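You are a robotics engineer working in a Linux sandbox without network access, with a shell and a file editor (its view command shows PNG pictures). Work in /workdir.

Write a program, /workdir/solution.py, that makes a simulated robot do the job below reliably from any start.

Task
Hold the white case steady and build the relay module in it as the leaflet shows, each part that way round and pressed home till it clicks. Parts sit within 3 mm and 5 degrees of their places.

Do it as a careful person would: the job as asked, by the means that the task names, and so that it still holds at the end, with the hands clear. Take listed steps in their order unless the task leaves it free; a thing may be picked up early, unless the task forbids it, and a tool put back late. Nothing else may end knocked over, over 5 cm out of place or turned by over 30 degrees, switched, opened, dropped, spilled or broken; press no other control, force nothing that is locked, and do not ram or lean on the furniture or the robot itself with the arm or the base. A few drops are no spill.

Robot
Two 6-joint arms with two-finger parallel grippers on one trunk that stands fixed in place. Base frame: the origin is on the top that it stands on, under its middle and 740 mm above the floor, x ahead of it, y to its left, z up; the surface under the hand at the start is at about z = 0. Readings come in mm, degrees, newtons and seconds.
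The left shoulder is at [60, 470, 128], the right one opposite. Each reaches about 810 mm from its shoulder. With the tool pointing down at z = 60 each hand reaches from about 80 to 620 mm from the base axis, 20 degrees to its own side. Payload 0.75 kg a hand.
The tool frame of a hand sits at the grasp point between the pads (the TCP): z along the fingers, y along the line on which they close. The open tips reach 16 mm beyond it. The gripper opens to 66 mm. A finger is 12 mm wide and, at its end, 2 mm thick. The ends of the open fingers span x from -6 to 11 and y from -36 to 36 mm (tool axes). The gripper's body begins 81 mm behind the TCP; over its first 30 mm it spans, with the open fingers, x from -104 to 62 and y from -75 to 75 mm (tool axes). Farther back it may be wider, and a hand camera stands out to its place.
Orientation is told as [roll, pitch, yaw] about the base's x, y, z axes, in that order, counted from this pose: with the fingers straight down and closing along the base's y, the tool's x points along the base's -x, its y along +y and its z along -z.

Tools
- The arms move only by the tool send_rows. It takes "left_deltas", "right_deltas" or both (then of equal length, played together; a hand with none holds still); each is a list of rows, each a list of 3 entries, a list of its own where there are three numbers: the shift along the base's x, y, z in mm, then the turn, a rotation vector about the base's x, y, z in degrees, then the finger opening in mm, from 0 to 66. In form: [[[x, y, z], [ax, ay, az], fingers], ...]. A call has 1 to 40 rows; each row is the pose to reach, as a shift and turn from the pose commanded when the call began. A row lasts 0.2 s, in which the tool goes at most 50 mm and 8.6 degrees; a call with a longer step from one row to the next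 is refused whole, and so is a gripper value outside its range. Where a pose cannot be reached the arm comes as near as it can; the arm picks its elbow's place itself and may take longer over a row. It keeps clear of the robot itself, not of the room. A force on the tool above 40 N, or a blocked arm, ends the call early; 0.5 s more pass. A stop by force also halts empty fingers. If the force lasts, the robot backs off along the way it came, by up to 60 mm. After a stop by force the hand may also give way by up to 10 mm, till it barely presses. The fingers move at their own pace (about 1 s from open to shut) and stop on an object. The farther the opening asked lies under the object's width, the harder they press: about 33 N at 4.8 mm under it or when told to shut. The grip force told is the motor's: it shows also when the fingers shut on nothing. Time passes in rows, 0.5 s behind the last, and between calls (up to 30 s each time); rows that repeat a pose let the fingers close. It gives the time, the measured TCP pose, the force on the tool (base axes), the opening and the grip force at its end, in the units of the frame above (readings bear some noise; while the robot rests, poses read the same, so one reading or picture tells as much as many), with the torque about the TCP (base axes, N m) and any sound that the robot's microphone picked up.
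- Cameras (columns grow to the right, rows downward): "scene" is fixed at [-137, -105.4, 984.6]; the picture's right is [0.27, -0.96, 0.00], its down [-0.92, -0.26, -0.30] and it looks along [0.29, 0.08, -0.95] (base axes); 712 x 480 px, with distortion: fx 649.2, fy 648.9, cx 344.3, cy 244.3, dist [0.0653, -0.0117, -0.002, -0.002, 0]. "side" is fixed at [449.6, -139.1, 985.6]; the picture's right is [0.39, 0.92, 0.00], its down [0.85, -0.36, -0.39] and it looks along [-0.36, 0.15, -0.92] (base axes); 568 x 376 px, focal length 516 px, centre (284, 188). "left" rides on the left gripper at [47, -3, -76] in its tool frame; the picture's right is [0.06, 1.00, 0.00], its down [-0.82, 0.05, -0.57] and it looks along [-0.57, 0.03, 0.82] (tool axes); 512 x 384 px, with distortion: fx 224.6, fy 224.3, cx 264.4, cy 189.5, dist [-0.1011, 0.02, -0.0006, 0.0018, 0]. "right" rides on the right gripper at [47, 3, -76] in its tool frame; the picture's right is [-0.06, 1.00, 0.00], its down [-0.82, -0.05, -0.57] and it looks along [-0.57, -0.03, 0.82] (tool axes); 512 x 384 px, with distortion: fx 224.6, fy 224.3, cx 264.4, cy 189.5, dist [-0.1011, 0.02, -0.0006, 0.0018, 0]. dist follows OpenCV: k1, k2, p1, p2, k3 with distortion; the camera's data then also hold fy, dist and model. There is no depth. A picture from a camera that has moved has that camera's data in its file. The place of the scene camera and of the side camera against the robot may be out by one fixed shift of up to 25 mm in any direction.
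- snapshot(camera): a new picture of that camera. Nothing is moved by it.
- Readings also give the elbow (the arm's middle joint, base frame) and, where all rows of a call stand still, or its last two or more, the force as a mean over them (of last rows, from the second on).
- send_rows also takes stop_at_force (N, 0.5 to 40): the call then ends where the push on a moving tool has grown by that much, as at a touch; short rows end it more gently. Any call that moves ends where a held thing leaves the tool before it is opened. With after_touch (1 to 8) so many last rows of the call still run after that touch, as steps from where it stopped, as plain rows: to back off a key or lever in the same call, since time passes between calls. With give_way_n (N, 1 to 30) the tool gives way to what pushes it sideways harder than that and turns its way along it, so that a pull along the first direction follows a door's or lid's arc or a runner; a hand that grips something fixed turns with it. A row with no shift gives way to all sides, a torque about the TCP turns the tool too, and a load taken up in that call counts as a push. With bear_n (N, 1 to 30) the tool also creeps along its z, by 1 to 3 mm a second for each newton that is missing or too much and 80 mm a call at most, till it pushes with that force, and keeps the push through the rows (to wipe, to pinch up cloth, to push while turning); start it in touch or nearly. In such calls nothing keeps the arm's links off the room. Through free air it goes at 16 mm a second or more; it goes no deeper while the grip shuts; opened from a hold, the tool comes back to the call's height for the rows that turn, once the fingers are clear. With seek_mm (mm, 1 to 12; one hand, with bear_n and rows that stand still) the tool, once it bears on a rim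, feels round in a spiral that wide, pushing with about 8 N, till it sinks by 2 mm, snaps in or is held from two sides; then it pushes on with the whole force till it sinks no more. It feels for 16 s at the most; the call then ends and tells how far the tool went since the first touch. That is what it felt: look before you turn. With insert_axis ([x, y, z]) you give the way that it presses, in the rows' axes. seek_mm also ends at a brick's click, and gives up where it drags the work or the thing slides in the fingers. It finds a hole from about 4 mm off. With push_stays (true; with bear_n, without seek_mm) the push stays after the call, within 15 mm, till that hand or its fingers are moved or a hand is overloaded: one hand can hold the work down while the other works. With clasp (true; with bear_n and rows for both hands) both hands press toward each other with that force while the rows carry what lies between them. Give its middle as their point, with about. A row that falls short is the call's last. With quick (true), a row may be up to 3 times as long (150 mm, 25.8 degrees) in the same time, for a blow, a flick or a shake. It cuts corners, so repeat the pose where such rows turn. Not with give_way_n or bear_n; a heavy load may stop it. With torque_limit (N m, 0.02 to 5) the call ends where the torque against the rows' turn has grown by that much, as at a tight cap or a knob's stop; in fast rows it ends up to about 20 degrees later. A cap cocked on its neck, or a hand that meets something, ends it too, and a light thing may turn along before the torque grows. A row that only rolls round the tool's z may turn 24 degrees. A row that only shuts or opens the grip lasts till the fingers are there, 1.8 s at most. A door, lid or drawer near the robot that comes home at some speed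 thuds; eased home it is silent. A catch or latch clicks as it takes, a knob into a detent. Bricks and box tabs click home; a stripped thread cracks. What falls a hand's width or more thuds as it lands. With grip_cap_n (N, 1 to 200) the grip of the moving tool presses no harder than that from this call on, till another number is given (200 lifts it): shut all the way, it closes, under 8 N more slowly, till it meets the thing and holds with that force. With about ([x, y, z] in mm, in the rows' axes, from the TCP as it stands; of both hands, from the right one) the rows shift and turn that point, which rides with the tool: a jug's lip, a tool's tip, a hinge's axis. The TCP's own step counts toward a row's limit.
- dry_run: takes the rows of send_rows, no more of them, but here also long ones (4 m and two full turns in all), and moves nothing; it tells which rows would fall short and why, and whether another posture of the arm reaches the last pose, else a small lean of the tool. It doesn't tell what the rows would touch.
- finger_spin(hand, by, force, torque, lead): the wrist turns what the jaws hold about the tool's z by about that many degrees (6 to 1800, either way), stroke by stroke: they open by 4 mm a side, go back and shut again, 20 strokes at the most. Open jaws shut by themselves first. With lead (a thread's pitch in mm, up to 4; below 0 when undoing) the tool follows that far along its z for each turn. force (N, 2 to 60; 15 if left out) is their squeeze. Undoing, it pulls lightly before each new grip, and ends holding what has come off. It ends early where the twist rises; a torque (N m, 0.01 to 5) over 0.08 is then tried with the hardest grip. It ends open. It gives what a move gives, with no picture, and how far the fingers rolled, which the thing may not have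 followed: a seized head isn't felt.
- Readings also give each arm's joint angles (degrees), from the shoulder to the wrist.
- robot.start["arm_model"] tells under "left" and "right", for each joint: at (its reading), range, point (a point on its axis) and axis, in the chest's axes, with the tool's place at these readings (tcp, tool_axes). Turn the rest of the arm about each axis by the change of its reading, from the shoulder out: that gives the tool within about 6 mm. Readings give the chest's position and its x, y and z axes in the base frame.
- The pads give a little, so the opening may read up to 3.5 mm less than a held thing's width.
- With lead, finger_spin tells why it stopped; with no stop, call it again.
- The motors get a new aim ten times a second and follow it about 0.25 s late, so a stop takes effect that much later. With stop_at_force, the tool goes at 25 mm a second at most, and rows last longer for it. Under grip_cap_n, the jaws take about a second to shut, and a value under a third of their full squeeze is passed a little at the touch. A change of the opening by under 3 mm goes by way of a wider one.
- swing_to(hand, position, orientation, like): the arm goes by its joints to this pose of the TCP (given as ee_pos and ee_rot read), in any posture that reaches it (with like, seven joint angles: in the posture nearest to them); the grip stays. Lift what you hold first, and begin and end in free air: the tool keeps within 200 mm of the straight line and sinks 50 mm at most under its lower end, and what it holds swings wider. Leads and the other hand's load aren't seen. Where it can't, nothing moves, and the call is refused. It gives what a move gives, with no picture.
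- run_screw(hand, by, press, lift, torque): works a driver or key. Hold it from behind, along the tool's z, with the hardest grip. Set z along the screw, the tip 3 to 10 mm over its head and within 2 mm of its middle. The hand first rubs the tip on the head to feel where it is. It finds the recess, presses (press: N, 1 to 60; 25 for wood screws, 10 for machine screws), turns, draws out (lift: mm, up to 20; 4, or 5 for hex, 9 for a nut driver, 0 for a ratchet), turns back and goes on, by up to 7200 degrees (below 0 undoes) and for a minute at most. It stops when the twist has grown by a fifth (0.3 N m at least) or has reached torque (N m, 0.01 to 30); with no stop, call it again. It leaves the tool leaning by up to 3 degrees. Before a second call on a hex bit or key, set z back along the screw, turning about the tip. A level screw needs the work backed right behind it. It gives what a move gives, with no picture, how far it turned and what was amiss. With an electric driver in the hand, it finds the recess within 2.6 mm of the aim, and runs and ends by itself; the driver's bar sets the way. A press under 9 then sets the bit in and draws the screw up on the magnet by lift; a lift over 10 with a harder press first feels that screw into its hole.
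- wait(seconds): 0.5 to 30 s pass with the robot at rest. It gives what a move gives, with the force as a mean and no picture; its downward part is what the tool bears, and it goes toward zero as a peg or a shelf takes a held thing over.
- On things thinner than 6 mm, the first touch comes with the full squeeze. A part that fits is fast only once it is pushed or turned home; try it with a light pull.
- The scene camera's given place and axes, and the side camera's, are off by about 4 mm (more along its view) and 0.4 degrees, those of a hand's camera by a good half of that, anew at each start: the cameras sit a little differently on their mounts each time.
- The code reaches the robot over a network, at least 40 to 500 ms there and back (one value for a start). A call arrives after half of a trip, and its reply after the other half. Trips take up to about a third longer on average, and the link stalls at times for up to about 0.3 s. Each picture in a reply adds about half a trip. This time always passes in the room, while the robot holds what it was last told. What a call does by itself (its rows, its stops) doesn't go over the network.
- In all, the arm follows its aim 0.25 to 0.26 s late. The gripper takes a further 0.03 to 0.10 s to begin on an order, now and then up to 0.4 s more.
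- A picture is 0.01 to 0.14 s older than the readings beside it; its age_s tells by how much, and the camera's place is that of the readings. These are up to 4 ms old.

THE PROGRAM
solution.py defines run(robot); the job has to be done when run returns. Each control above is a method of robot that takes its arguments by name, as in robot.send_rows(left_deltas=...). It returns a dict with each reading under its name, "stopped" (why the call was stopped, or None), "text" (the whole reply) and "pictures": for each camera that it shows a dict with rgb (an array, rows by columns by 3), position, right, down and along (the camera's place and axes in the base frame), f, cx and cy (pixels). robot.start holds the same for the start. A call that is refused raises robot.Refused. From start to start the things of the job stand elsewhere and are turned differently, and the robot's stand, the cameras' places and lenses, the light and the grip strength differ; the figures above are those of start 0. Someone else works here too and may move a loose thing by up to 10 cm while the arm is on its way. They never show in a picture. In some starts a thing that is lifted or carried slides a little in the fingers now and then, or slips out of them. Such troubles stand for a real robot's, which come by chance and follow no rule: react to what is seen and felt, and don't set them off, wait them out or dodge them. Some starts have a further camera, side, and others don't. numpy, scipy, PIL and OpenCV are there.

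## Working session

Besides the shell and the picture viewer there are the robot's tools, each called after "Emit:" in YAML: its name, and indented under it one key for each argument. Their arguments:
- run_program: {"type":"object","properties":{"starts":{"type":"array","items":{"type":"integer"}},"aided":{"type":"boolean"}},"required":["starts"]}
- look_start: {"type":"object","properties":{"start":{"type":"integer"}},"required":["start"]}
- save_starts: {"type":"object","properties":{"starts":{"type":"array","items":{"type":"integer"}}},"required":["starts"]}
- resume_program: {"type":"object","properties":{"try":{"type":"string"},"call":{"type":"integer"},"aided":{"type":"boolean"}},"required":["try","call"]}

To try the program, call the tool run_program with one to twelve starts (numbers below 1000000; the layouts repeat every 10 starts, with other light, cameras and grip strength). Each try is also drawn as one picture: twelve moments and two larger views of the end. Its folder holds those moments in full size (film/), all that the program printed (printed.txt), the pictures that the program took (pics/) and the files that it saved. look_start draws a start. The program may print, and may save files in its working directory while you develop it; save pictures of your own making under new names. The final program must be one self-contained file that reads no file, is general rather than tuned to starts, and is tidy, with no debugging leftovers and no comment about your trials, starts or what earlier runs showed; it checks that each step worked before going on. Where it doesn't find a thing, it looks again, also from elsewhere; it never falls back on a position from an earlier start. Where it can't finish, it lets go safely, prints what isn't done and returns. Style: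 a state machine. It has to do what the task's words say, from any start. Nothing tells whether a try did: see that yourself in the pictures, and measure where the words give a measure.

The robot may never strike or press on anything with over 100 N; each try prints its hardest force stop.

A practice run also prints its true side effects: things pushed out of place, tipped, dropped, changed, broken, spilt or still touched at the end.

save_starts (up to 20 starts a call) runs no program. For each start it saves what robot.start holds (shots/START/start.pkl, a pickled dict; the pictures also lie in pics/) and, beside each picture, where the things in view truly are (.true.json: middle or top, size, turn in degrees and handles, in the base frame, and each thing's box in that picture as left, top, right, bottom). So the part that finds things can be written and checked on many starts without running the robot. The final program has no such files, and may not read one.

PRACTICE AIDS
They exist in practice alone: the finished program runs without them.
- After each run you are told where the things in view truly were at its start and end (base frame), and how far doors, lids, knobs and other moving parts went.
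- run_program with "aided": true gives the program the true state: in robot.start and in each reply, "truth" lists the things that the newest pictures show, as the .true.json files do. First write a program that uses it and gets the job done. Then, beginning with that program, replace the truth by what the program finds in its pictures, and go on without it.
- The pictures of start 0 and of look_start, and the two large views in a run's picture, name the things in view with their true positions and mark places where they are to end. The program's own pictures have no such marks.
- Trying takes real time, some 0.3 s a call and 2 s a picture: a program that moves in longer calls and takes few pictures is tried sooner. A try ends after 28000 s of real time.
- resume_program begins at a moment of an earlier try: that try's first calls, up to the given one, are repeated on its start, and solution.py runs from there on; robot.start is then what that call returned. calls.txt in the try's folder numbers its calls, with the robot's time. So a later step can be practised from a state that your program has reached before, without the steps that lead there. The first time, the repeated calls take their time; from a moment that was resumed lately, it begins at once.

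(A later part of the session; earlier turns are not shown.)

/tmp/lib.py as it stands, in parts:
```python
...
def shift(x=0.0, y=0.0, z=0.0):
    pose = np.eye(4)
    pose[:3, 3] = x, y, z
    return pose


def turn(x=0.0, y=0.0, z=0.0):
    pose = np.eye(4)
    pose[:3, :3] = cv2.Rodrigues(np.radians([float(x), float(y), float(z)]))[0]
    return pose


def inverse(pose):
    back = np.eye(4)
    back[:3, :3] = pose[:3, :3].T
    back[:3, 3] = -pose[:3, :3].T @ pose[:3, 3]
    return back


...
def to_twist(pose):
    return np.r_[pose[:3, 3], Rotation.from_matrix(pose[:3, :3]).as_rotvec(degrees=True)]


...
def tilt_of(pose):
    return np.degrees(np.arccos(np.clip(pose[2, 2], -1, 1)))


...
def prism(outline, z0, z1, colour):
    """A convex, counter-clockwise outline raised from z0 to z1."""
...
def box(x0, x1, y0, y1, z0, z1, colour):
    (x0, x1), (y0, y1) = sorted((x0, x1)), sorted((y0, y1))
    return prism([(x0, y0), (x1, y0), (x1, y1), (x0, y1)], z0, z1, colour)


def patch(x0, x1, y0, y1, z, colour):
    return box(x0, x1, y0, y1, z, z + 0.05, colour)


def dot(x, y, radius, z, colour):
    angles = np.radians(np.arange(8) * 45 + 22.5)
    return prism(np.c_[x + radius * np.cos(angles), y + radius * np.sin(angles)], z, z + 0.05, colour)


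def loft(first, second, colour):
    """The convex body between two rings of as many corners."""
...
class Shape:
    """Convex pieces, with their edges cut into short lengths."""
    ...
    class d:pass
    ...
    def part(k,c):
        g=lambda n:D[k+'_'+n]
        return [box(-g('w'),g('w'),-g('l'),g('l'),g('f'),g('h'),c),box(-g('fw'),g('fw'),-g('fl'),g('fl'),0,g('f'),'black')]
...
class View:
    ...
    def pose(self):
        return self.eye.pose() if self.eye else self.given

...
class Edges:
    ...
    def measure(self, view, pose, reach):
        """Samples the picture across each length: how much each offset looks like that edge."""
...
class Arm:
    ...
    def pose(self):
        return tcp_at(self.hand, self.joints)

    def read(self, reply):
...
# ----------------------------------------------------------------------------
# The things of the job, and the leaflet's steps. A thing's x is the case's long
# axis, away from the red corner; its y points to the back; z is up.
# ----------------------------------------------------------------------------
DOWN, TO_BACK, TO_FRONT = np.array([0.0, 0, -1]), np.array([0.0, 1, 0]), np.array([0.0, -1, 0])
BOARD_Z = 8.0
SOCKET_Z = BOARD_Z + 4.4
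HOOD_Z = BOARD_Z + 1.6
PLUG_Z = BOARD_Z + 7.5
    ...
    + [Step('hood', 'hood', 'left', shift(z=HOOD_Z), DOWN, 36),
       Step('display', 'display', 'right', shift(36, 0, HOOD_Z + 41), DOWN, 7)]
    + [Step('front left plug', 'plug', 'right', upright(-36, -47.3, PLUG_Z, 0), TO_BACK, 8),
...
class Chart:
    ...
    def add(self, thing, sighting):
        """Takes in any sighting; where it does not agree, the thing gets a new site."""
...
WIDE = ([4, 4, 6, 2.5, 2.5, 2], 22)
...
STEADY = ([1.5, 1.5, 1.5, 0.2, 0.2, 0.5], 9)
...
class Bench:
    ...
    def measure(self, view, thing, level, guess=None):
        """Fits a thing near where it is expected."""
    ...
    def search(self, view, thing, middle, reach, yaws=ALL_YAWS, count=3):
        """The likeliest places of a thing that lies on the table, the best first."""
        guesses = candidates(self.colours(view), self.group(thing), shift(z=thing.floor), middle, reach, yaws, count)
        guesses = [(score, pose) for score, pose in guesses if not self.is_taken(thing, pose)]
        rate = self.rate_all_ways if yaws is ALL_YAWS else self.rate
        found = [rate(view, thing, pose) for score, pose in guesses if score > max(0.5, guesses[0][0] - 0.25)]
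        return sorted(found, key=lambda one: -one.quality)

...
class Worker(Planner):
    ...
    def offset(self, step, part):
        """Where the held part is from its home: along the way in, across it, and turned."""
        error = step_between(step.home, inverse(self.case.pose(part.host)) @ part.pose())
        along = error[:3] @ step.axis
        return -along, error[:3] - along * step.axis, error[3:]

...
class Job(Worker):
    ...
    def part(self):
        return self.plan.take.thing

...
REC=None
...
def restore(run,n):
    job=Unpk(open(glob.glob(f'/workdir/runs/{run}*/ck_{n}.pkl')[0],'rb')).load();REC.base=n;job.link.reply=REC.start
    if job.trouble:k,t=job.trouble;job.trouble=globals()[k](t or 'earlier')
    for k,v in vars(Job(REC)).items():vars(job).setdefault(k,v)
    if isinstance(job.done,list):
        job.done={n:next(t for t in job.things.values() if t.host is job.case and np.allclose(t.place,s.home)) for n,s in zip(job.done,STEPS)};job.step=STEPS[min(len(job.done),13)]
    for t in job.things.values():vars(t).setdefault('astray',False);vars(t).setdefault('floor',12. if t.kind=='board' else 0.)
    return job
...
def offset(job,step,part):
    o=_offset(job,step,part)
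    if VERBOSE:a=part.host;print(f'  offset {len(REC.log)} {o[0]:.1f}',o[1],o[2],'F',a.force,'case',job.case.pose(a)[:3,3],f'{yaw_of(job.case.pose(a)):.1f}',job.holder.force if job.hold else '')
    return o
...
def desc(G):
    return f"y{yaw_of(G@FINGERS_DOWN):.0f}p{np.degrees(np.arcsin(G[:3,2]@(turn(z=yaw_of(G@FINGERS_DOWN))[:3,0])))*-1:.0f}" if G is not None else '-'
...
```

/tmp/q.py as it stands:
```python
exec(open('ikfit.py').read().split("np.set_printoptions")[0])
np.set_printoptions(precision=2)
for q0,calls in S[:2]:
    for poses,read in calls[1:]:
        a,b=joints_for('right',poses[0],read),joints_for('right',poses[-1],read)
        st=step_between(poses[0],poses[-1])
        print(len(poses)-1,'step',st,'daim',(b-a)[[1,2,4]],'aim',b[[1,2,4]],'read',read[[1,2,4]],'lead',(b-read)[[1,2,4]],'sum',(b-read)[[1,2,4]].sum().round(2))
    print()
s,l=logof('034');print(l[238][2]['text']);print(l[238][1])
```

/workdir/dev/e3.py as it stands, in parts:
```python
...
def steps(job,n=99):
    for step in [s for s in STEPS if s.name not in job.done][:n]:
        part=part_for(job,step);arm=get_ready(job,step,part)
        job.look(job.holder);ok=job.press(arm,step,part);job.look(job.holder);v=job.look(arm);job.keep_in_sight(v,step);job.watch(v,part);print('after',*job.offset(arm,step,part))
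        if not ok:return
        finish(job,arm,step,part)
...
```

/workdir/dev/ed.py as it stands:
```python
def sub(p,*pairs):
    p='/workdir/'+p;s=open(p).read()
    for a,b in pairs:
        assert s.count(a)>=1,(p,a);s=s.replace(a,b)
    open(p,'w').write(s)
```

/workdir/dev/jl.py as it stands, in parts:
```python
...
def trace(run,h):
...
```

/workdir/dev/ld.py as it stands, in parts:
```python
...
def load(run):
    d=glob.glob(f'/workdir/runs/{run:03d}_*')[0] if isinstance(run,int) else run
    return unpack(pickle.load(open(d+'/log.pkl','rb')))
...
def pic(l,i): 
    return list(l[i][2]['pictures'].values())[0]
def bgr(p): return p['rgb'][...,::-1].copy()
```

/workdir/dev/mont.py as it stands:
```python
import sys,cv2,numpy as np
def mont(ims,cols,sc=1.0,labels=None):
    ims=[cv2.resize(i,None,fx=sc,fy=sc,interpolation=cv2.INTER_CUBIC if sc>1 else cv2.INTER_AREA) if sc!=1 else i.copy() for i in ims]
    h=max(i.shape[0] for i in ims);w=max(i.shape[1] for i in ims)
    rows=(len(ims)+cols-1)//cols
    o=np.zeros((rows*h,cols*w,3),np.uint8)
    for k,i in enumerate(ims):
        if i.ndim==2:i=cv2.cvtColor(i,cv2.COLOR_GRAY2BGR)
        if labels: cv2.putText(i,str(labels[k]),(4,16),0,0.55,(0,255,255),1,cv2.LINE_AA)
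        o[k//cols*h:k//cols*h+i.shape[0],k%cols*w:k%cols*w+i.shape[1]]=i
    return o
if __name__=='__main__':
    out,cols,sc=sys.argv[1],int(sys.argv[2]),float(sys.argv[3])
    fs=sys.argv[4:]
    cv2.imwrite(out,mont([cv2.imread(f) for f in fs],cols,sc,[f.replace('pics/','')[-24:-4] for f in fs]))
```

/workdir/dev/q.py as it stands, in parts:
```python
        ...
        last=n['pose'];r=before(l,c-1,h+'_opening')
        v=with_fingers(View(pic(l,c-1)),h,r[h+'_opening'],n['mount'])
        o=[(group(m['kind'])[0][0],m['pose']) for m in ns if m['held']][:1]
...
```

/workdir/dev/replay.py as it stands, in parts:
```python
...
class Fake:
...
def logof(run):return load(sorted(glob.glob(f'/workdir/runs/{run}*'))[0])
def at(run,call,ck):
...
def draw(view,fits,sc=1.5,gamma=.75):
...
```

```bash
cd /workdir/dev; cat ld.py | cut -c1-300; sed -i "s/View(pic(l,c-1))/View({**pic(l,c-1),'rgb':cv2.imdecode(pic(l,c-1)['rgb'],1)})/; s/^for t in its:t\['view'\].rgb=.*//; s/;k=0$/;k=0/" q.py; sed -i "s/k+=1$/k+=1;v.rgb=None/" q.py;  timeout 560 python3 q.py 2>&1 | cut -c1-700
```

```text
import pickle,glob,sys,cv2,numpy as np
from mont import mont
def load(run):
    d=glob.glob(f'/workdir/runs/{run:03d}_*')[0] if isinstance(run,int) else run
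    return unpack(pickle.load(open(d+'/log.pkl','rb')))
def unpack(x):
    for n,k,r in x[1]:
        for p in r.get('pictures',{}).values():
            if p['rgb'].ndim<3:p['rgb']=cv2.imdecode(p['rgb'],1)
    return x
def pic(l,i): 
    return list(l[i][2]['pictures'].values())[0]
def bgr(p): return p['rgb'][...,::-1].copy()
168
{'ho_z': 9.6, 'hood_z': 48.0, 'hood_x': 76.5, 'hood_y': 28.0, 'b0': -72.156, 'b1': -55.908, 'v0': -45.794, 'v1': -9.484, 'vy': 0.065, 'vp': 4.027, 'di_x': 36.0, 'di_z': 50.6, 'dis_x': 25.58, 'dis_y': 18.987, 'sc_x': 20.987, 'sc_y0': -3.172, 'sc_y1': 15.005, 'bt_x': 13.967, 'bt_y': -11.03, 'pg_y': 47.3, 'pg_z': 15.5, 'b_z': 8.0, 'h_z': 20.47}
ho_z=10.88(0.08) hood_z=47.18(0.08) hood_x=76.38(0.03) hood_y=27.73(0.01) b0=-71.84(0.04) b1=-55.95(0.04) v0=-45.96(0.07) v1=-9.99(0.06) vy=0.00(0.02) vp=3.98(0.01) di_x=35.83(0.03) di_z=51.69(0.03) dis_x=25.36(0.03) dis_y=18.69(0.02) sc_x=21.08(0.04) sc_y0=-2.96(0.04) sc_y1=14.98(0.03) bt_x=13.99(0.04) bt_y=-10.81(0.04) pg_y=47.53(0.03) pg_z=15.64(0.05) b_z=9.51(0.05) h_z=19.27(0.05)
support [0.84, 0.86, 0.8, 0.75, 0.73, 0.8, 0.75, 0.71, 0.88, 0.82, 0.82, 0.75, 0.71, 0.72, 0.75, 0.85, 0.89, 0.84, 0.91, 0.79, 0.79, 0.87, 0.82, 0.74, 0.85, 0.74, 0.78, 0.85, 0.76, 0.84, 0.73, 0.83, 0.76, 0.82, 0.89, 0.81, 0.88, 0.76, 0.81, 0.81, 0.89, 0.89, 0.63, 0.72, 0.82, 0.83, 0.8, 0.79, 0.7, 0.72, 0.75, 0.7, 0.93, 0.78, 0.86, 0.82, 0.84, 0.85, 0.85, 0.65, 0.68, 0.84, 0.79, 0.72, 0.68, 0.85, 0.81, 0.74, 0.88, 0.86, 0.88, 0.82, 0.8, 0.84, 0.88, 0.64, 0.82, 0.83, 0.76, 0.84, 0.78, 0.73, 0.86, 0.8, 0.89, 0.81, 0.84, 0.85, 0.82, 0.85, 0.81, 0.72, 0.65, 0.64, 0.84, 0.76, 0.8, 0.78, 0.71, 0.69, 0.66, 0.69, 0.89, 0.79, 0.86, 0.79, 0.81, 0.86, 0.68, 0.83, 0.73, 0.67, 0.8, 0.73, 0.74, 0.78, 0.83
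684
ho_z=11.22(0.08) hood_z=46.89(0.08) hood_x=76.33(0.03) hood_y=27.64(0.01) b0=-71.75(0.04) b1=-55.92(0.04) v0=-45.94(0.07) v1=-10.02(0.06) vy=-0.01(0.02) vp=3.98(0.01) di_x=35.78(0.03) di_z=51.89(0.03) dis_x=25.27(0.03) dis_y=18.58(0.02) sc_x=21.03(0.04) sc_y0=-2.93(0.04) sc_y1=14.98(0.03) bt_x=13.96(0.04) bt_y=-10.74(0.04) pg_y=47.56(0.03) pg_z=15.56(0.05) b_z=10.19(0.04) h_z=18.60(0.05)
support [0.83, 0.89, 0.8, 0.76, 0.72, 0.81, 0.87, 0.75, 0.89, 0.84, 0.84, 0.83, 0.81, 0.78, 0.78, 0.86, 0.87, 0.91, 0.92, 0.78, 0.78, 0.88, 0.87, 0.75, 0.89, 0.77, 0.85, 0.88, 0.77, 0.87, 0.75, 0.85, 0.81, 0.88, 0.89, 0.89, 0.92, 0.77, 0.8, 0.82, 0.9, 0.9, 0.61, 0.84, 0.88, 0.85, 0.81, 0.81, 0.72, 0.79, 0.79, 0.73, 0.93, 0.85, 0.87, 0.83, 0.85, 0.88, 0.87, 0.62, 0.71, 0.87, 0.82, 0.76, 0.7, 0.85, 0.8, 0.79, 0.84, 0.91, 0.92, 0.76, 0.81, 0.91, 0.89, 0.65, 0.9, 0.84, 0.88, 0.86, 0.89, 0.79, 0.87, 0.83, 0.85, 0.85, 0.84, 0.85, 0.85, 0.88, 0.87, 0.78, 0.67, 0.63, 0.88, 0.79, 0.81, 0.82, 0.73, 0.77, 0.76, 0.73, 0.89, 0.87, 0.9, 0.82, 0.81, 0.89, 0.66, 0.89, 0.79, 0.74, 0.87, 0.81, 0.78, 0.87, 0.8
717
ho_z=11.18(0.21) hood_z=46.95(0.21) hood_x=76.30(0.03) hood_y=27.61(0.01) b0=-71.73(0.04) b1=-55.91(0.04) v0=-45.93(0.07) v1=-10.03(0.06) vy=-0.01(0.02) vp=3.97(0.01) di_x=35.79(0.03) di_z=51.93(0.03) dis_x=25.25(0.03) dis_y=18.55(0.02) sc_x=21.02(0.04) sc_y0=-2.91(0.04) sc_y1=14.98(0.03) bt_x=13.95(0.04) bt_y=-10.72(0.04) pg_y=47.56(0.03) pg_z=15.55(0.05) b_z=10.54(0.04) h_z=18.22(0.05)
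support [0.83, 0.87, 0.8, 0.77, 0.72, 0.82, 0.88, 0.76, 0.9, 0.84, 0.85, 0.83, 0.83, 0.8, 0.78, 0.85, 0.88, 0.9, 0.92, 0.79, 0.78, 0.88, 0.86, 0.78, 0.88, 0.77, 0.84, 0.86, 0.77, 0.86, 0.73, 0.86, 0.82, 0.88, 0.88, 0.88, 0.92, 0.76, 0.81, 0.82, 0.89, 0.89, 0.61, 0.86, 0.87, 0.85, 0.81, 0.81, 0.72, 0.8, 0.79, 0.75, 0.92, 0.85, 0.87, 0.83, 0.85, 0.89, 0.87, 0.65, 0.74, 0.86, 0.82, 0.77, 0.7, 0.86, 0.8, 0.77, 0.84, 0.91, 0.92, 0.76, 0.81, 0.89, 0.88, 0.65, 0.9, 0.85, 0.88, 0.86, 0.88, 0.81, 0.86, 0.81, 0.85, 0.86, 0.83, 0.86, 0.85, 0.89, 0.87, 0.76, 0.68, 0.66, 0.87, 0.79, 0.82, 0.82, 0.72, 0.78, 0.76, 0.75, 0.89, 0.87, 0.9, 0.84, 0.81, 0.88, 0.65, 0.88, 0.79, 0.75, 0.88, 0.79, 0.78, 0.88, 0.89
710
ho_z=10.35(0.28) hood_z=47.79(0.28) hood_x=76.14(0.03) hood_y=27.64(0.01) b0=-71.69(0.04) b1=-55.91(0.04) v0=-45.93(0.07) v1=-10.04(0.06) vy=-0.02(0.02) vp=3.97(0.01) di_x=35.76(0.03) di_z=51.93(0.03) dis_x=25.23(0.03) dis_y=18.56(0.02) sc_x=21.01(0.04) sc_y0=-2.92(0.04) sc_y1=14.99(0.03) bt_x=13.94(0.04) bt_y=-10.73(0.04) pg_y=47.58(0.03) pg_z=15.55(0.05) b_z=10.71(0.04) h_z=18.05(0.05)
support [0.83, 0.87, 0.8, 0.78, 0.73, 0.82, 0.87, 0.76, 0.9, 0.84, 0.87, 0.84, 0.83, 0.8, 0.77, 0.84, 0.88, 0.9, 0.92, 0.81, 0.79, 0.89, 0.88, 0.79, 0.88, 0.77, 0.85, 0.87, 0.79, 0.86, 0.73, 0.85, 0.82, 0.88, 0.89, 0.88, 0.92, 0.78, 0.81, 0.84, 0.88, 0.88, 0.61, 0.85, 0.87, 0.86, 0.81, 0.81, 0.71, 0.8, 0.79, 0.75, 0.92, 0.85, 0.88, 0.82, 0.83, 0.89, 0.87, 0.66, 0.73, 0.86, 0.83, 0.77, 0.71, 0.86, 0.8, 0.78, 0.84, 0.91, 0.92, 0.77, 0.82, 0.89, 0.87, 0.64, 0.89, 0.85, 0.89, 0.87, 0.88, 0.82, 0.85, 0.81, 0.86, 0.85, 0.84, 0.86, 0.84, 0.9, 0.87, 0.78, 0.69, 0.67, 0.86, 0.79, 0.82, 0.82, 0.72, 0.78, 0.77, 0.76, 0.89, 0.88, 0.89, 0.85, 0.82, 0.87, 0.65, 0.88, 0.79, 0.75, 0.89, 0.79, 0.79, 0.88, 0.
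699
ho_z=10.11(0.28) hood_z=48.04(0.28) hood_x=76.05(0.03) hood_y=27.65(0.01) b0=-71.65(0.04) b1=-55.88(0.04) v0=-45.91(0.07) v1=-10.02(0.06) vy=-0.02(0.02) vp=3.97(0.01) di_x=35.77(0.03) di_z=51.92(0.03) dis_x=25.23(0.03) dis_y=18.55(0.02) sc_x=21.00(0.04) sc_y0=-2.92(0.04) sc_y1=14.99(0.03) bt_x=13.94(0.04) bt_y=-10.73(0.04) pg_y=47.58(0.03) pg_z=15.55(0.05) b_z=10.77(0.04) h_z=17.99(0.05)
support [0.84, 0.88, 0.81, 0.77, 0.72, 0.82, 0.88, 0.76, 0.9, 0.85, 0.87, 0.85, 0.82, 0.8, 0.78, 0.85, 0.89, 0.9, 0.93, 0.8, 0.78, 0.89, 0.88, 0.79, 0.88, 0.77, 0.84, 0.86, 0.79, 0.87, 0.74, 0.85, 0.82, 0.88, 0.89, 0.88, 0.92, 0.79, 0.8, 0.84, 0.89, 0.89, 0.63, 0.85, 0.86, 0.86, 0.81, 0.81, 0.71, 0.8, 0.79, 0.76, 0.92, 0.86, 0.88, 0.82, 0.86, 0.89, 0.88, 0.66, 0.74, 0.86, 0.83, 0.77, 0.72, 0.87, 0.8, 0.78, 0.85, 0.9, 0.92, 0.78, 0.83, 0.88, 0.88, 0.64, 0.89, 0.84, 0.89, 0.87, 0.89, 0.81, 0.86, 0.81, 0.86, 0.86, 0.83, 0.86, 0.83, 0.89, 0.87, 0.78, 0.7, 0.67, 0.87, 0.79, 0.82, 0.82, 0.72, 0.78, 0.77, 0.77, 0.89, 0.88, 0.9, 0.86, 0.82, 0.88, 0.64, 0.87, 0.78, 0.75, 0.88, 0.78, 0.78, 0.87, 0.88,
703
```

```bash
cd /workdir; cat > src/c_models.py <<'E'
# ----------------------------------------------------------------------------
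# The models. A thing's x is along the case, away from the red corner; its y
# points to the back; its z is up from its underside.
# ----------------------------------------------------------------------------


def slab(half_x, half_y, z0, z1, colour):
    return box(-half_x, half_x, -half_y, half_y, z0, z1, colour)


def pocketed(x0, x1, half_y, z0, z1, floor, pockets, colour):
    """A block with pockets, each given by its middle's x, its half width and its half length."""
    pieces = []
    for x, width, length in pockets:
        pieces += [box(x0, x - width, -half_y, half_y, z0, z1, colour),
                   box(x - width, x + width, -length, length, 0.1, floor, colour)]
        pieces += [box(x - width, x + width, side * length, side * half_y, z0, z1, colour) for side in SIDES]
        x0 = x + width
    return pieces + [box(x0, x1, -half_y, half_y, z0, z1, colour)]


def case_pieces():
    pieces = [slab(77, 42.5, 0, 2.5, 'white'), slab(70.2, 2.8, 2.5, 7.4, 'white'),
              prism([(-77, 42.5), (-77, 31.6), (-66.1, 42.5)], 2.5, 14, 'key')]
    for side in SIDES:
        pieces += [box(-80, 80, side * 42.5, side * 46, 0, 14, 'white'),
                   box(side * 77, side * 80, -42.5, 42.5, 0, 14, 'white'),
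                   box(side * 80, side * 102, -12, 12, 0, 14, 'white'), dot(side * 91, 0, 2.9, 14, 'hole'),
                   box(-77.4, 77.4, side * 37.2, side * 42.5, 2.5, 7.4, 'white')]
    return pieces


def board_pieces():
    pieces = [prism([(-76.5, -42.5), (76.5, -42.5), (76.5, 42.5), (-64.5, 42.5), (-76.5, 30.5)], 0, 1.6, 'pcb')]
    pieces += pocketed(-72.2, -1.7, 16, 1.6, 10.2, 1.7, [(x, 4.5, 10.8) for x in (-63, -46, -29, -12)], 'socket')
    pieces += pocketed(16.4, 71, 18, 1.6, 10.2, 1.7, [(27, 5.5, 13), (46, 2.6, 14.1), (63, 3.4, 8.1)], 'socket')
    pieces += [box(3.85, 7.95, -20, 20, 1.6, 31.7, 'fins')]
    pieces += [box(-1.05, 12.85, y - 0.6, y + 0.6, 1.6, 31.7, 'fins') for y in np.linspace(-19.4, 19.4, 8)]
    for x, side in itertools.product((-36, 36), SIDES):
        back, mouth = side * 34, side * 42.5
        pieces += [box(x - 12.9, x + 12.9, side * 28.6, back, 1.6, 20.5, 'header')]
        pieces += [box(x - 12.9, x + 12.9, back, mouth, *heights, 'header') for heights in ((1.6, 11.4), (18, 20.5))]
        pieces += [box(x + way * 10.2, x + way * 12.9, back, mouth, 11.4, 18, 'header') for way in SIDES]
    return pieces


def hood_pieces():
    return (pocketed(-76.3, 76.3, 27.8, 0, 48, 40, [(36.1, 16.4, 9.7)], 'hood')
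            + [patch(-71.8, -55.9, -27.7, 27.7, 48, 'band')]
            + [patch(-46, -10, y - 0.95, y + 0.95, 48, 'ink') for y in range(0, 24, 4)])


def module_pieces(body, foot, colour):
    """A part that stands on a black foot."""
    return [slab(body[0], body[1], 7, body[2], colour), slab(*foot, 0, 7, 'black')]


def plug_pieces():
    poles = np.linspace(-7.7, 7.7, 4)
    return ([box(-11, 11, -12.9, 4.8, 0, 12.8, 'plug'), box(-9.6, 9.6, 4.8, 12.9, 3, 9.8, 'plug')]
            + [dot(x, -6.3, 1.9, 12.8, 'screw') for x in poles]
            + [box(x - 1.6, x + 1.6, -12.95, -12.9, 3.5, 8, 'hole') for x in poles])


def finger_shapes(gap):
    """Both fingers' blades, and their roots, in the tool's frame."""
    tip = [(8.4, 0, 15.8), (-1.8, 0, 16.2), (-1.8, 0.9, 16.2), (8.4, 0.9, 15.8)]
    heel = [(21, 4, -52), (-25.4, 6.3, -52), (-15, 31.6, -52), (21.6, 31.6, -52)]
    root = [(-25, -50), (18, -40), (27, -48), (29, -60), (20, -80), (-25, -80)]
    inner, outer = ([(x, y, z) for x, z in root] for y in (6, 45))
    return [Shape([loft(*(np.add(rings, [0, gap / 2, 0]) * [1, side, 1]), 'finger') for side in SIDES])
            for rings in ([tip, heel], [inner, outer])]


SIDES = (-1, 1)
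SHEET = np.array([(-210, -96, 0), (210, -96, 0), (210, 45, 265), (-210, 45, 265)])
SHAPES = {
    'case': Shape(case_pieces()),
    'board': Shape(board_pieces()),
    'hood': Shape(hood_pieces()),
    'tray': Shape([slab(100, 55, 0, 12, 'tray')]),
    'leaflet': Shape([loft(SHEET, SHEET + [0, 2, 0], 'white')], 3.5),
    'orange': Shape(module_pieces((6.25, 14.4, 31.5), (4.1, 10.4), 'orange'), 3.5),
    'blue': Shape(module_pieces((6.25, 14.4, 31.5), (4.1, 10.4), 'blue'), 3.5),
    'fuse': Shape(module_pieces((6, 11, 27.5), (3.2, 7.6), 'yellow'), 3.5),
    'converter': Shape(module_pieces((7.9, 15.9, 28.5), (5.5, 13), 'silver') + [patch(-6, 6, -14, 14, 28.5, 'label')], 3.5),
    'radio': Shape(module_pieces((5.9, 15.8, 31.5), (2.2, 13.5), 'red')
                   + [patch(-5.6, 5.6, -14.9, 4.8, 31.5, 'label'), dot(0, 10.3, 3, 32, 'gold')], 3.5),
    'display': Shape(module_pieces((25.4, 18.7, 19), (16, 9.5), 'black') + [patch(-21, 21, -3, 15, 19, 'screen')]
                     + [dot(x, -10.8, 3.5, 19.5, 'label') for x in (-14, 0, 14)], 3.5),
    'plug': Shape(plug_pieces(), 3.5),
}
E
cat > dev/mkexp.sh <<'E'
cd /workdir; (echo "import sys"; cat src/[a-z]_*.py dev/exp_head.py "$@") > ${OUT:-solution.py}
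E
cd dev; python3 - <<'E'
from ed import sub
sub('src/g_things.py',("HOOD_Z = BOARD_Z + 1.6","HOOD_Z = BOARD_Z + 2.1"),("shift(36, 0, HOOD_Z + 41), DOWN, 7)","shift(36, 0, HOOD_Z + 41.8), DOWN, 6.5)"),
("""# The things of the job, and the leaflet's steps. A thing's x is the case's long
# axis, away from the red corner; its y points to the back; z is up.""","# The things of the job, and the leaflet's steps."))
E
OUT=/tmp/lib.py sh mkexp.sh; cat > q.py <<'E'
exec(open('replay.py').read())
import re
VERBOSE=0
ims=[]
for st in range(50,60):
    run=f'040_start{st}'
    T=open(f'/workdir/runs/{run}/trace.txt').read()
    ck=int(re.search(r'CK (\d+) \(\d+\) PRESS display',T)[1]);rk=int(re.search(r'CK (\d+) \(\d+\) RELEASE display',T)[1])
    s,l=logof(run);c=max(i+1 for i in range(ck) if l[i][0]=='snapshot')
    j2=restore(run,rk);seat=j2.offset(j2.step,j2.part)
    job,view=at(run,c,(run,ck));arm=view.eye.arm
    job.things['hood'].place=shift(z=HOOD_Z)
    g=job.case.pose(arm);p=job.part.pose()
    f=job.measure(view,job.case,WIDE);f2=job.measure(view,job.case,STEADY);d=job.measure(view,job.part,([1,.3,1.5,.3,1,.3],6))
    H=shift(36,0,52)
    print(st,c,desc(job.plan.take.grasp),'seat',round(seat[0],1),seat[1][:2],f'wide {f.support:.2f}',to_twist(inverse(g@H)@f.seen@H),f'steady {f2.support:.2f}',to_twist(inverse(g@H)@f2.seen@H)[:3],f'disp {d.support:.2f}',to_twist(inverse(p)@d.seen))
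    if st in(53,58):ims+=[draw(view,[f,d],2.4)[:760,240:1000]]
cv2.imwrite('/workdir/v/a.png',mont(ims,2,1))
E
timeout 280 python3 q.py
```

```text
Traceback (most recent call last):
  File "/workdir/dev/q.py", line 10, in <module>
    j2=restore(run,rk);seat=j2.offset(j2.step,j2.part)
  File "<string>", line 2345, in restore
AttributeError: 'NoneType' object has no attribute 'base' and no __dict__ for setting new attributes
```

```bash
cd /workdir/dev; sed -i "s/^VERBOSE=0/VERBOSE=0;REC=Fake(pickle.load(open('\/workdir\/shots\/0\/start.pkl','rb')))/" q.py; timeout 280 python3 q.py
```

```text
50 374 y0p-0 seat -0.3 [0.4 0.3] wide 0.73 [ 0.4  0.  -0.1 -0.1  0.3 -0.1] steady 0.73 [0.3 0.  0. ] disp 0.86 [-0.1 -0.1  0.4 -0.1  0.2  0.1]
51 374 y180p-0 seat -0.6 [-1.7  0.1] wide 0.79 [ 0.1  0.  -0.3 -0.   0.  -0. ] steady 0.79 [ 0.1  0.  -0.2] disp 0.93 [ 0.6 -0.2  0.6 -0.1 -0.5  0. ]
52 375 y180p-0 seat -1.0 [-3.1  0.4] wide 0.81 [-0.7  0.   0.6 -0.  -0.9 -0.1] steady 0.79 [ 0.2  0.  -0.3] disp 0.91 [ 0.6 -0.2  0.6 -0.1 -0.6  0. ]
53 338 y180p-0 seat -2.6 [-3.6 -0. ] wide 0.84 [ 0.1  0.  -0.2 -0.1 -0.  -0. ] steady 0.84 [ 0.1  0.  -0.2] disp 0.89 [ 0.6 -0.1  0.7 -0.  -0.2 -0. ]
54 372 y0p-0 seat -0.8 [0.4 0.1] wide 0.79 [ 0.3  0.  -0.1 -0.1  0.4 -0.1] steady 0.78 [0.3 0.  0. ] disp 0.88 [-0.1 -0.1  0.4 -0.1  0.3 -0. ]
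55 388 y180p-0 seat -1.5 [-2.4  0.6] wide 0.76 [-0.2 -0.   0.2  0.  -0.3 -0.1] steady 0.76 [-0.  0. -0.] disp 0.93 [ 0.6 -0.2  0.7 -0.1 -0.4 -0.1]
56 343 y0p-0 seat -1.4 [0.3 0.8] wide 0.80 [ 0.5  0.  -0.5  0.1  1.6  0. ] steady 0.77 [ 0.4 -0.   0.1] disp 0.87 [-0.  -0.2  0.3 -0.1  0.1 -0.1]
57 380 y180p-0 seat -1.7 [-1.9 -0.1] wide 0.79 [ 0.1  0.  -0.3 -0.1  0.1 -0. ] steady 0.79 [ 0.1  0.  -0.2] disp 0.87 [ 0.3 -0.1  0.6  0.  -0.  -0. ]
58 353 y180p-0 seat -1.0 [-2.7 -0.1] wide 0.75 [-0.7  0.1  0.6 -0.1 -0.9  0.1] steady 0.77 [-0.  0.  0.] disp 0.95 [ 0.6 -0.1  0.7 -0.1 -0.4 -0.3]
59 376 y0p-0 seat -1.2 [0.8 0.5] wide 0.87 [ 0.5 -0.  -0.3  0.1  0.9 -0.1] steady 0.87 [ 0.3 -0.  -0.1] disp 0.88 [-0.1 -0.1  0.5 -0.1  0.1  0. ]
```

View /workdir/v/a.png

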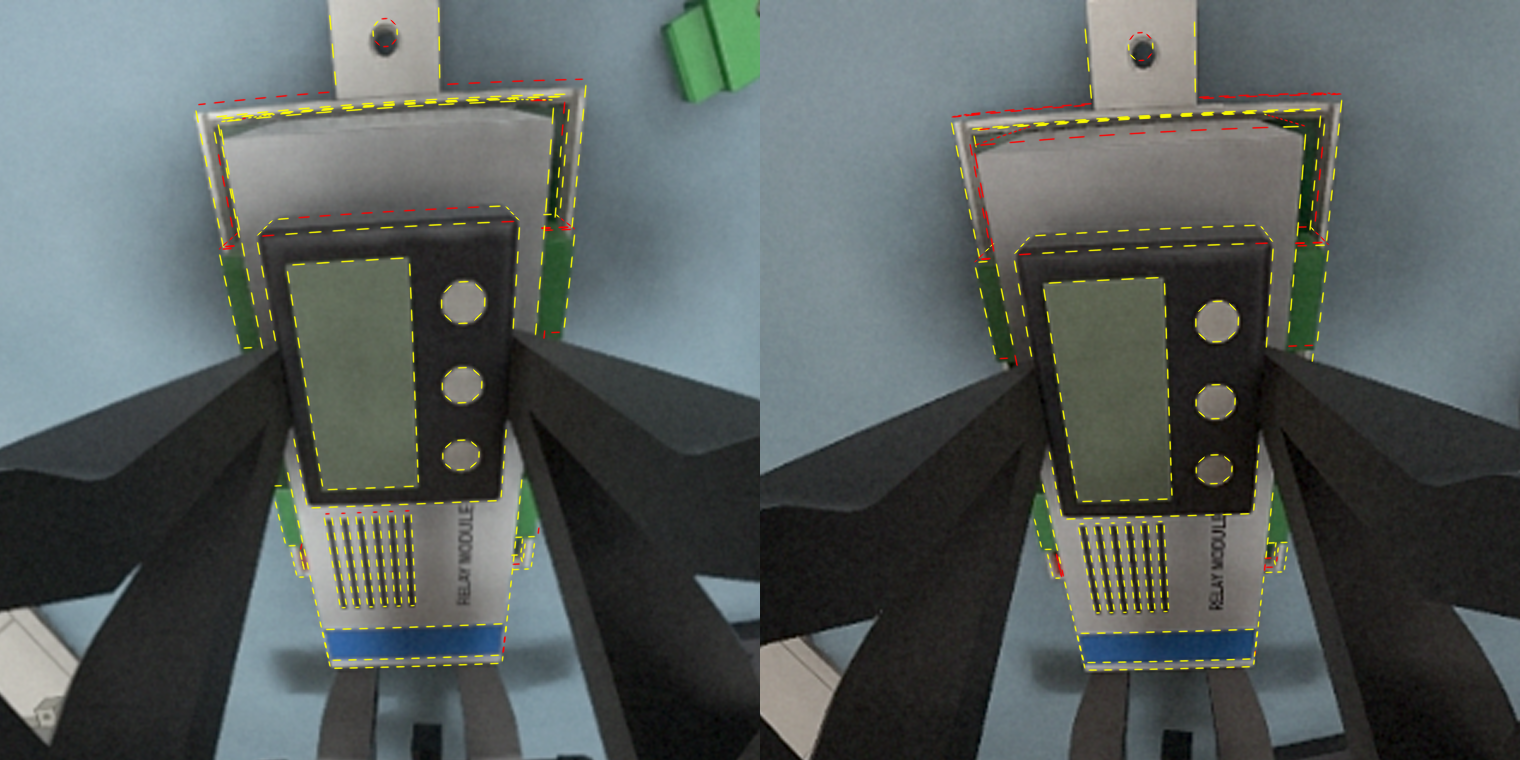

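```bash
cd /workdir/dev; python3 - <<'E'
import json,glob
j=json.load(open(glob.glob('/workdir/shots/0/pics/*scene*.true.json')[0]))
T=j if isinstance(j,list) else [v for v in j.values() if isinstance(v,list)][0]
for t in T:print({k:v for k,v in t.items() if k not in('box',)})
E
cat > q2.py <<'E'
from ld import *
import re
ims=[]
for st,cs in((53,(338,347)),(58,(353,))):
    s,l=load(f'/workdir/runs/040_start{st}')
    for c in cs:ims.append(cv2.resize((255*(bgr(pic(l,c-1))/255)**.8).astype(np.uint8)[20:130,170:360],None,fx=4.5,fy=4.5,interpolation=cv2.INTER_CUBIC))
N=pickle.load(open('/workdir/runs/040_start58/notes.pkl','rb'))
n=[n for n in N if n['kind']=='hood' and not n['held'] and l[n['call']][1]['camera']=='left'][-1]
im=bgr(pic(l,n['call']));ims.append(cv2.resize(im,(855,640))[:495])
cv2.imwrite('/workdir/v/a.png',mont(ims,2,1))
E
timeout 100 python3 q2.py
```

```text
{'name': 'white module case', 'centre': [167.0, 38.0, 7.0], 'size': [204.0, 92.0, 14.0], 'yaw': -64.0, 'tilt': 0, 'foot_top_z': [0.0, 14.0]}
{'name': 'green relay board', 'centre': [55.0, 281.0, 28.0], 'size': [153.0, 85.0, 32.0], 'yaw': -89.0, 'tilt': 0, 'foot_top_z': [12.0, 44.0]}
{'name': 'orange relay', 'centre': [203.0, -155.0, 21.0], 'size': [13.0, 29.0, 32.0], 'yaw': -76.0, 'tilt': 0, 'foot_top_z': [5.0, 37.0]}
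{'name': 'blue relay', 'centre': [226.0, -248.0, 21.0], 'size': [13.0, 29.0, 32.0], 'yaw': -76.0, 'tilt': 0, 'foot_top_z': [5.0, 37.0]}
{'name': 'blue relay', 'centre': [215.0, -201.0, 21.0], 'size': [13.0, 29.0, 32.0], 'yaw': -76.0, 'tilt': 0, 'foot_top_z': [5.0, 37.0]}
{'name': 'orange relay', 'centre': [238.0, -295.0, 21.0], 'size': [13.0, 29.0, 32.0], 'yaw': -76.0, 'tilt': 0, 'foot_top_z': [5.0, 37.0]}
{'name': 'silver converter module', 'centre': [155.0, -208.0, 20.0], 'size': [16.0, 32.0, 29.0], 'yaw': -76.0, 'tilt': 0, 'foot_top_z': [5.0, 34.0]}
{'name': 'red radio module', 'centre': [144.0, -165.0, 22.0], 'size': [13.0, 32.0, 34.0], 'yaw': -76.0, 'tilt': 0, 'foot_top_z': [5.0, 39.0]}
{'name': 'yellow fuse', 'centre': [164.0, -245.0, 19.0], 'size': [12.0, 22.0, 28.0], 'yaw': -76.0, 'tilt': 0, 'foot_top_z': [5.0, 33.0]}
{'name': 'grey module hood', 'centre': [224.0, 262.0, 24.0], 'size': [153.0, 56.0, 48.0], 'yaw': -103.0, 'tilt': 0, 'foot_top_z': [0.0, 48.0]}
{'name': 'black display', 'centre': [178.0, -303.0, 15.0], 'size': [52.0, 38.0, 20.0], 'yaw': -76.0, 'tilt': 0, 'foot_top_z': [5.0, 25.0]}
{'name': 'green terminal plug', 'centre': [-67.0, -113.0, 7.0], 'size': [22.0, 13.0, 26.0], 'yaw': -80.0, 'tilt': 90, 'foot_top_z': [0.0, 13.0]}
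{'name': 'green terminal plug', 'centre': [64.0, -202.0, 7.0], 'size': [22.0, 13.0, 26.0], 'yaw': -64.0, 'tilt': 90, 'foot_top_z': [0.0, 13.0]}
{'name': 'green terminal plug', 'centre': [-2.0, -259.0, 7.0], 'size': [22.0, 13.0, 26.0], 'yaw': 53.0, 'tilt': 90, 'foot_top_z': [0.0, 13.0]}
{'name': 'green terminal plug', 'centre': [-30.0, -343.0, 7.0], 'size': [22.0, 13.0, 26.0], 'yaw': 121.0, 'tilt': 90, 'foot_top_z': [0.0, 13.0]}
{'name': 'leaflet', 'centre': [384.0, 120.0, 133.0], 'size': [420.0, 193.0, 265.0], 'yaw': -90.0, 'tilt': 0, 'foot_top_z': [0.0, 265.0]}
```

View /workdir/v/a.png

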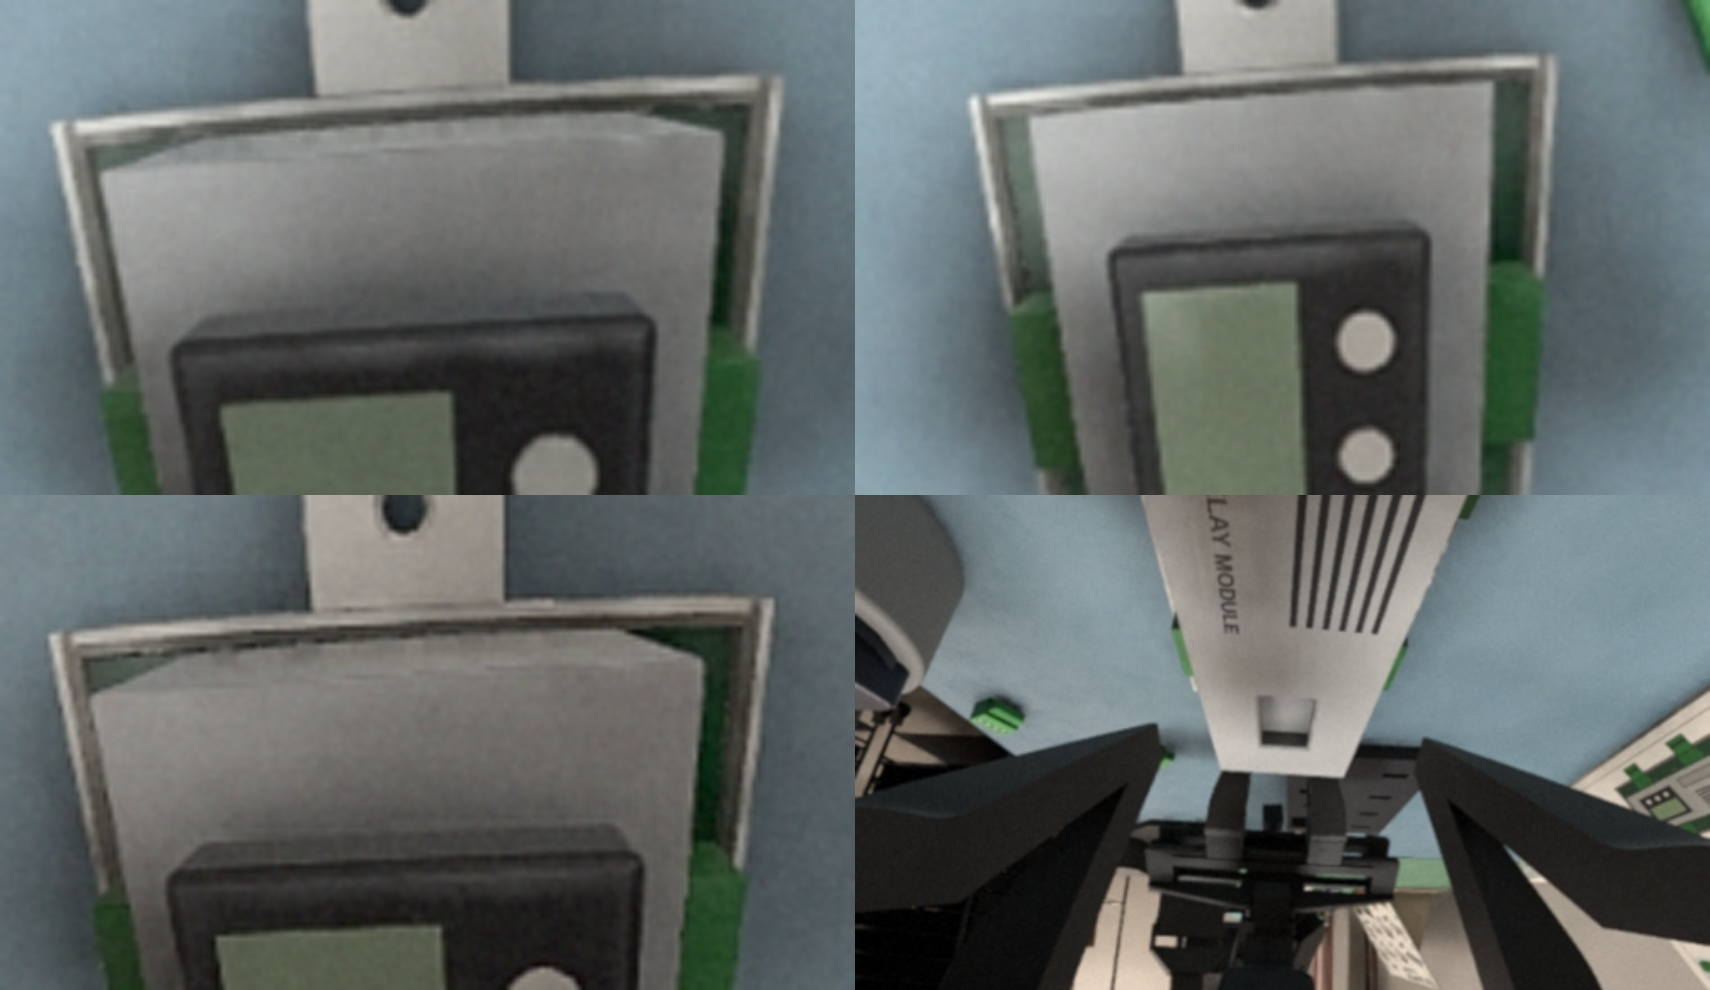

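```bash
cd /workdir/dev; cat > q.py <<'E'
exec(open('replay.py').read())
import re
VERBOSE=0;REC=Fake(pickle.load(open('/workdir/shots/0/start.pkl','rb')))
ims=[]
for st in (53,58,51,57):
    run=f'040_start{st}'
    T=open(f'/workdir/runs/{run}/trace.txt').read()
    ck=int(re.search(r'CK (\d+) \(\d+\) PRESS display',T)[1])
    s,l=logof(run);c=max(i+1 for i in range(ck) if l[i][0]=='snapshot')
    job,view=at(run,c,(run,ck));arm=view.eye.arm
    job.things['hood'].place=shift(z=HOOD_Z)
    g=job.case.pose(arm);H=shift(36,0,52);print(st,'cam in case',(inverse(g)@view.pose)[:3,3])
    best=None
    for dx,dz,dp in((0,0,0),(-1.5,0,-.7),(-2.5,0,-1.3),(-2.5,1,-2),(-2,-1.5,0),(-3.5,0,-2)):
        f=job.measure(view,job.case,([1,1,1,.7,.7,.7],4),g@H@shift(dx,0,dz)@turn(y=dp)@inverse(H))
        print(f'   {f.support:.3f} {f.count}',to_twist(inverse(g@H)@f.seen@H),f'tilt {tilt_of(f.seen):.1f} z {f.seen[2,3]:.1f}')
        if (dx,dz)==(-2.5,0):best=f
    if st in(53,58):ims+=[draw(view,[best],2.4)[:760,240:1000]]
cv2.imwrite('/workdir/v/a.png',mont(ims,2,1))
E
timeout 280 python3 q.py
```

```text
53 cam in case [ 77.4  -2.2 160.4]
   0.841 401 [ 0.1  0.  -0.1 -0.1 -0.  -0. ] tilt 1.1 z -1.1
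   0.805 431 [-0.7  0.   0.5 -0.1 -0.9 -0.1] tilt 0.6 z -1.0
   0.805 428 [-0.8  0.   0.5 -0.1 -0.9 -0.1] tilt 0.6 z -1.0
   0.802 429 [-0.8  0.   0.6 -0.1 -1.  -0.1] tilt 0.6 z -1.0
   0.801 430 [-0.7  0.   0.4 -0.1 -0.9 -0.1] tilt 0.6 z -1.0
   0.802 429 [-0.8  0.   0.5 -0.1 -1.  -0. ] tilt 0.6 z -1.0
58 cam in case [ 80.7  -3.7 160.2]
   0.775 427 [-0.4  0.   0.4 -0.1 -0.6 -0. ] tilt 0.7 z -1.0
   0.753 426 [-0.9  0.1  0.4 -0.2 -0.8  0.1] tilt 0.8 z -1.1
   0.743 425 [-1.   0.1  0.6 -0.2 -0.9  0.1] tilt 0.9 z -1.1
   0.744 426 [-1.   0.2  0.6 -0.3 -1.   0.1] tilt 0.9 z -1.0
   0.737 425 [-0.9  0.1  0.4 -0.2 -0.8  0.1] tilt 0.8 z -1.2
   0.732 426 [-1.9  0.1  0.1 -0.2 -1.  -0. ] tilt 0.8 z -1.6
51 cam in case [ 80.7  -3.9 165.3]
   0.794 431 [ 0.1  0.  -0.3 -0.   0.1 -0. ] tilt 0.7 z -0.5
   0.781 431 [-0.9  0.   0.2  0.1 -0.7 -0.1] tilt 0.0 z -0.5
   0.780 431 [-1.1  0.   0.2  0.1 -0.8 -0.1] tilt 0.1 z -0.6
   0.782 430 [-1.   0.   0.3  0.1 -0.8 -0.1] tilt 0.2 z -0.5
   0.781 430 [-0.9 -0.   0.1  0.1 -0.6 -0.1] tilt 0.0 z -0.5
   0.780 431 [-1.1  0.   0.2  0.1 -0.8 -0.1] tilt 0.2 z -0.6
57 cam in case [ 80.1  -2.  163.1]
   0.794 432 [ 0.2  0.  -0.3 -0.1  0.1 -0. ] tilt 0.7 z -0.6
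   0.780 433 [-0.3  0.  -0.1  0.1 -0.2 -0.1] tilt 0.3 z -0.6
   0.752 433 [-0.8 -0.  -0.1  0.1 -0.4 -0.1] tilt 0.3 z -0.8
   0.756 433 [-0.8  0.   0.   0.1 -0.5 -0.1] tilt 0.4 z -0.7
   0.747 433 [-0.8  0.  -0.2  0.1 -0.3 -0.1] tilt 0.3 z -0.7
   0.748 434 [-1.3  0.  -0.3  0.1 -0.5 -0.1] tilt 0.4 z -1.0
```

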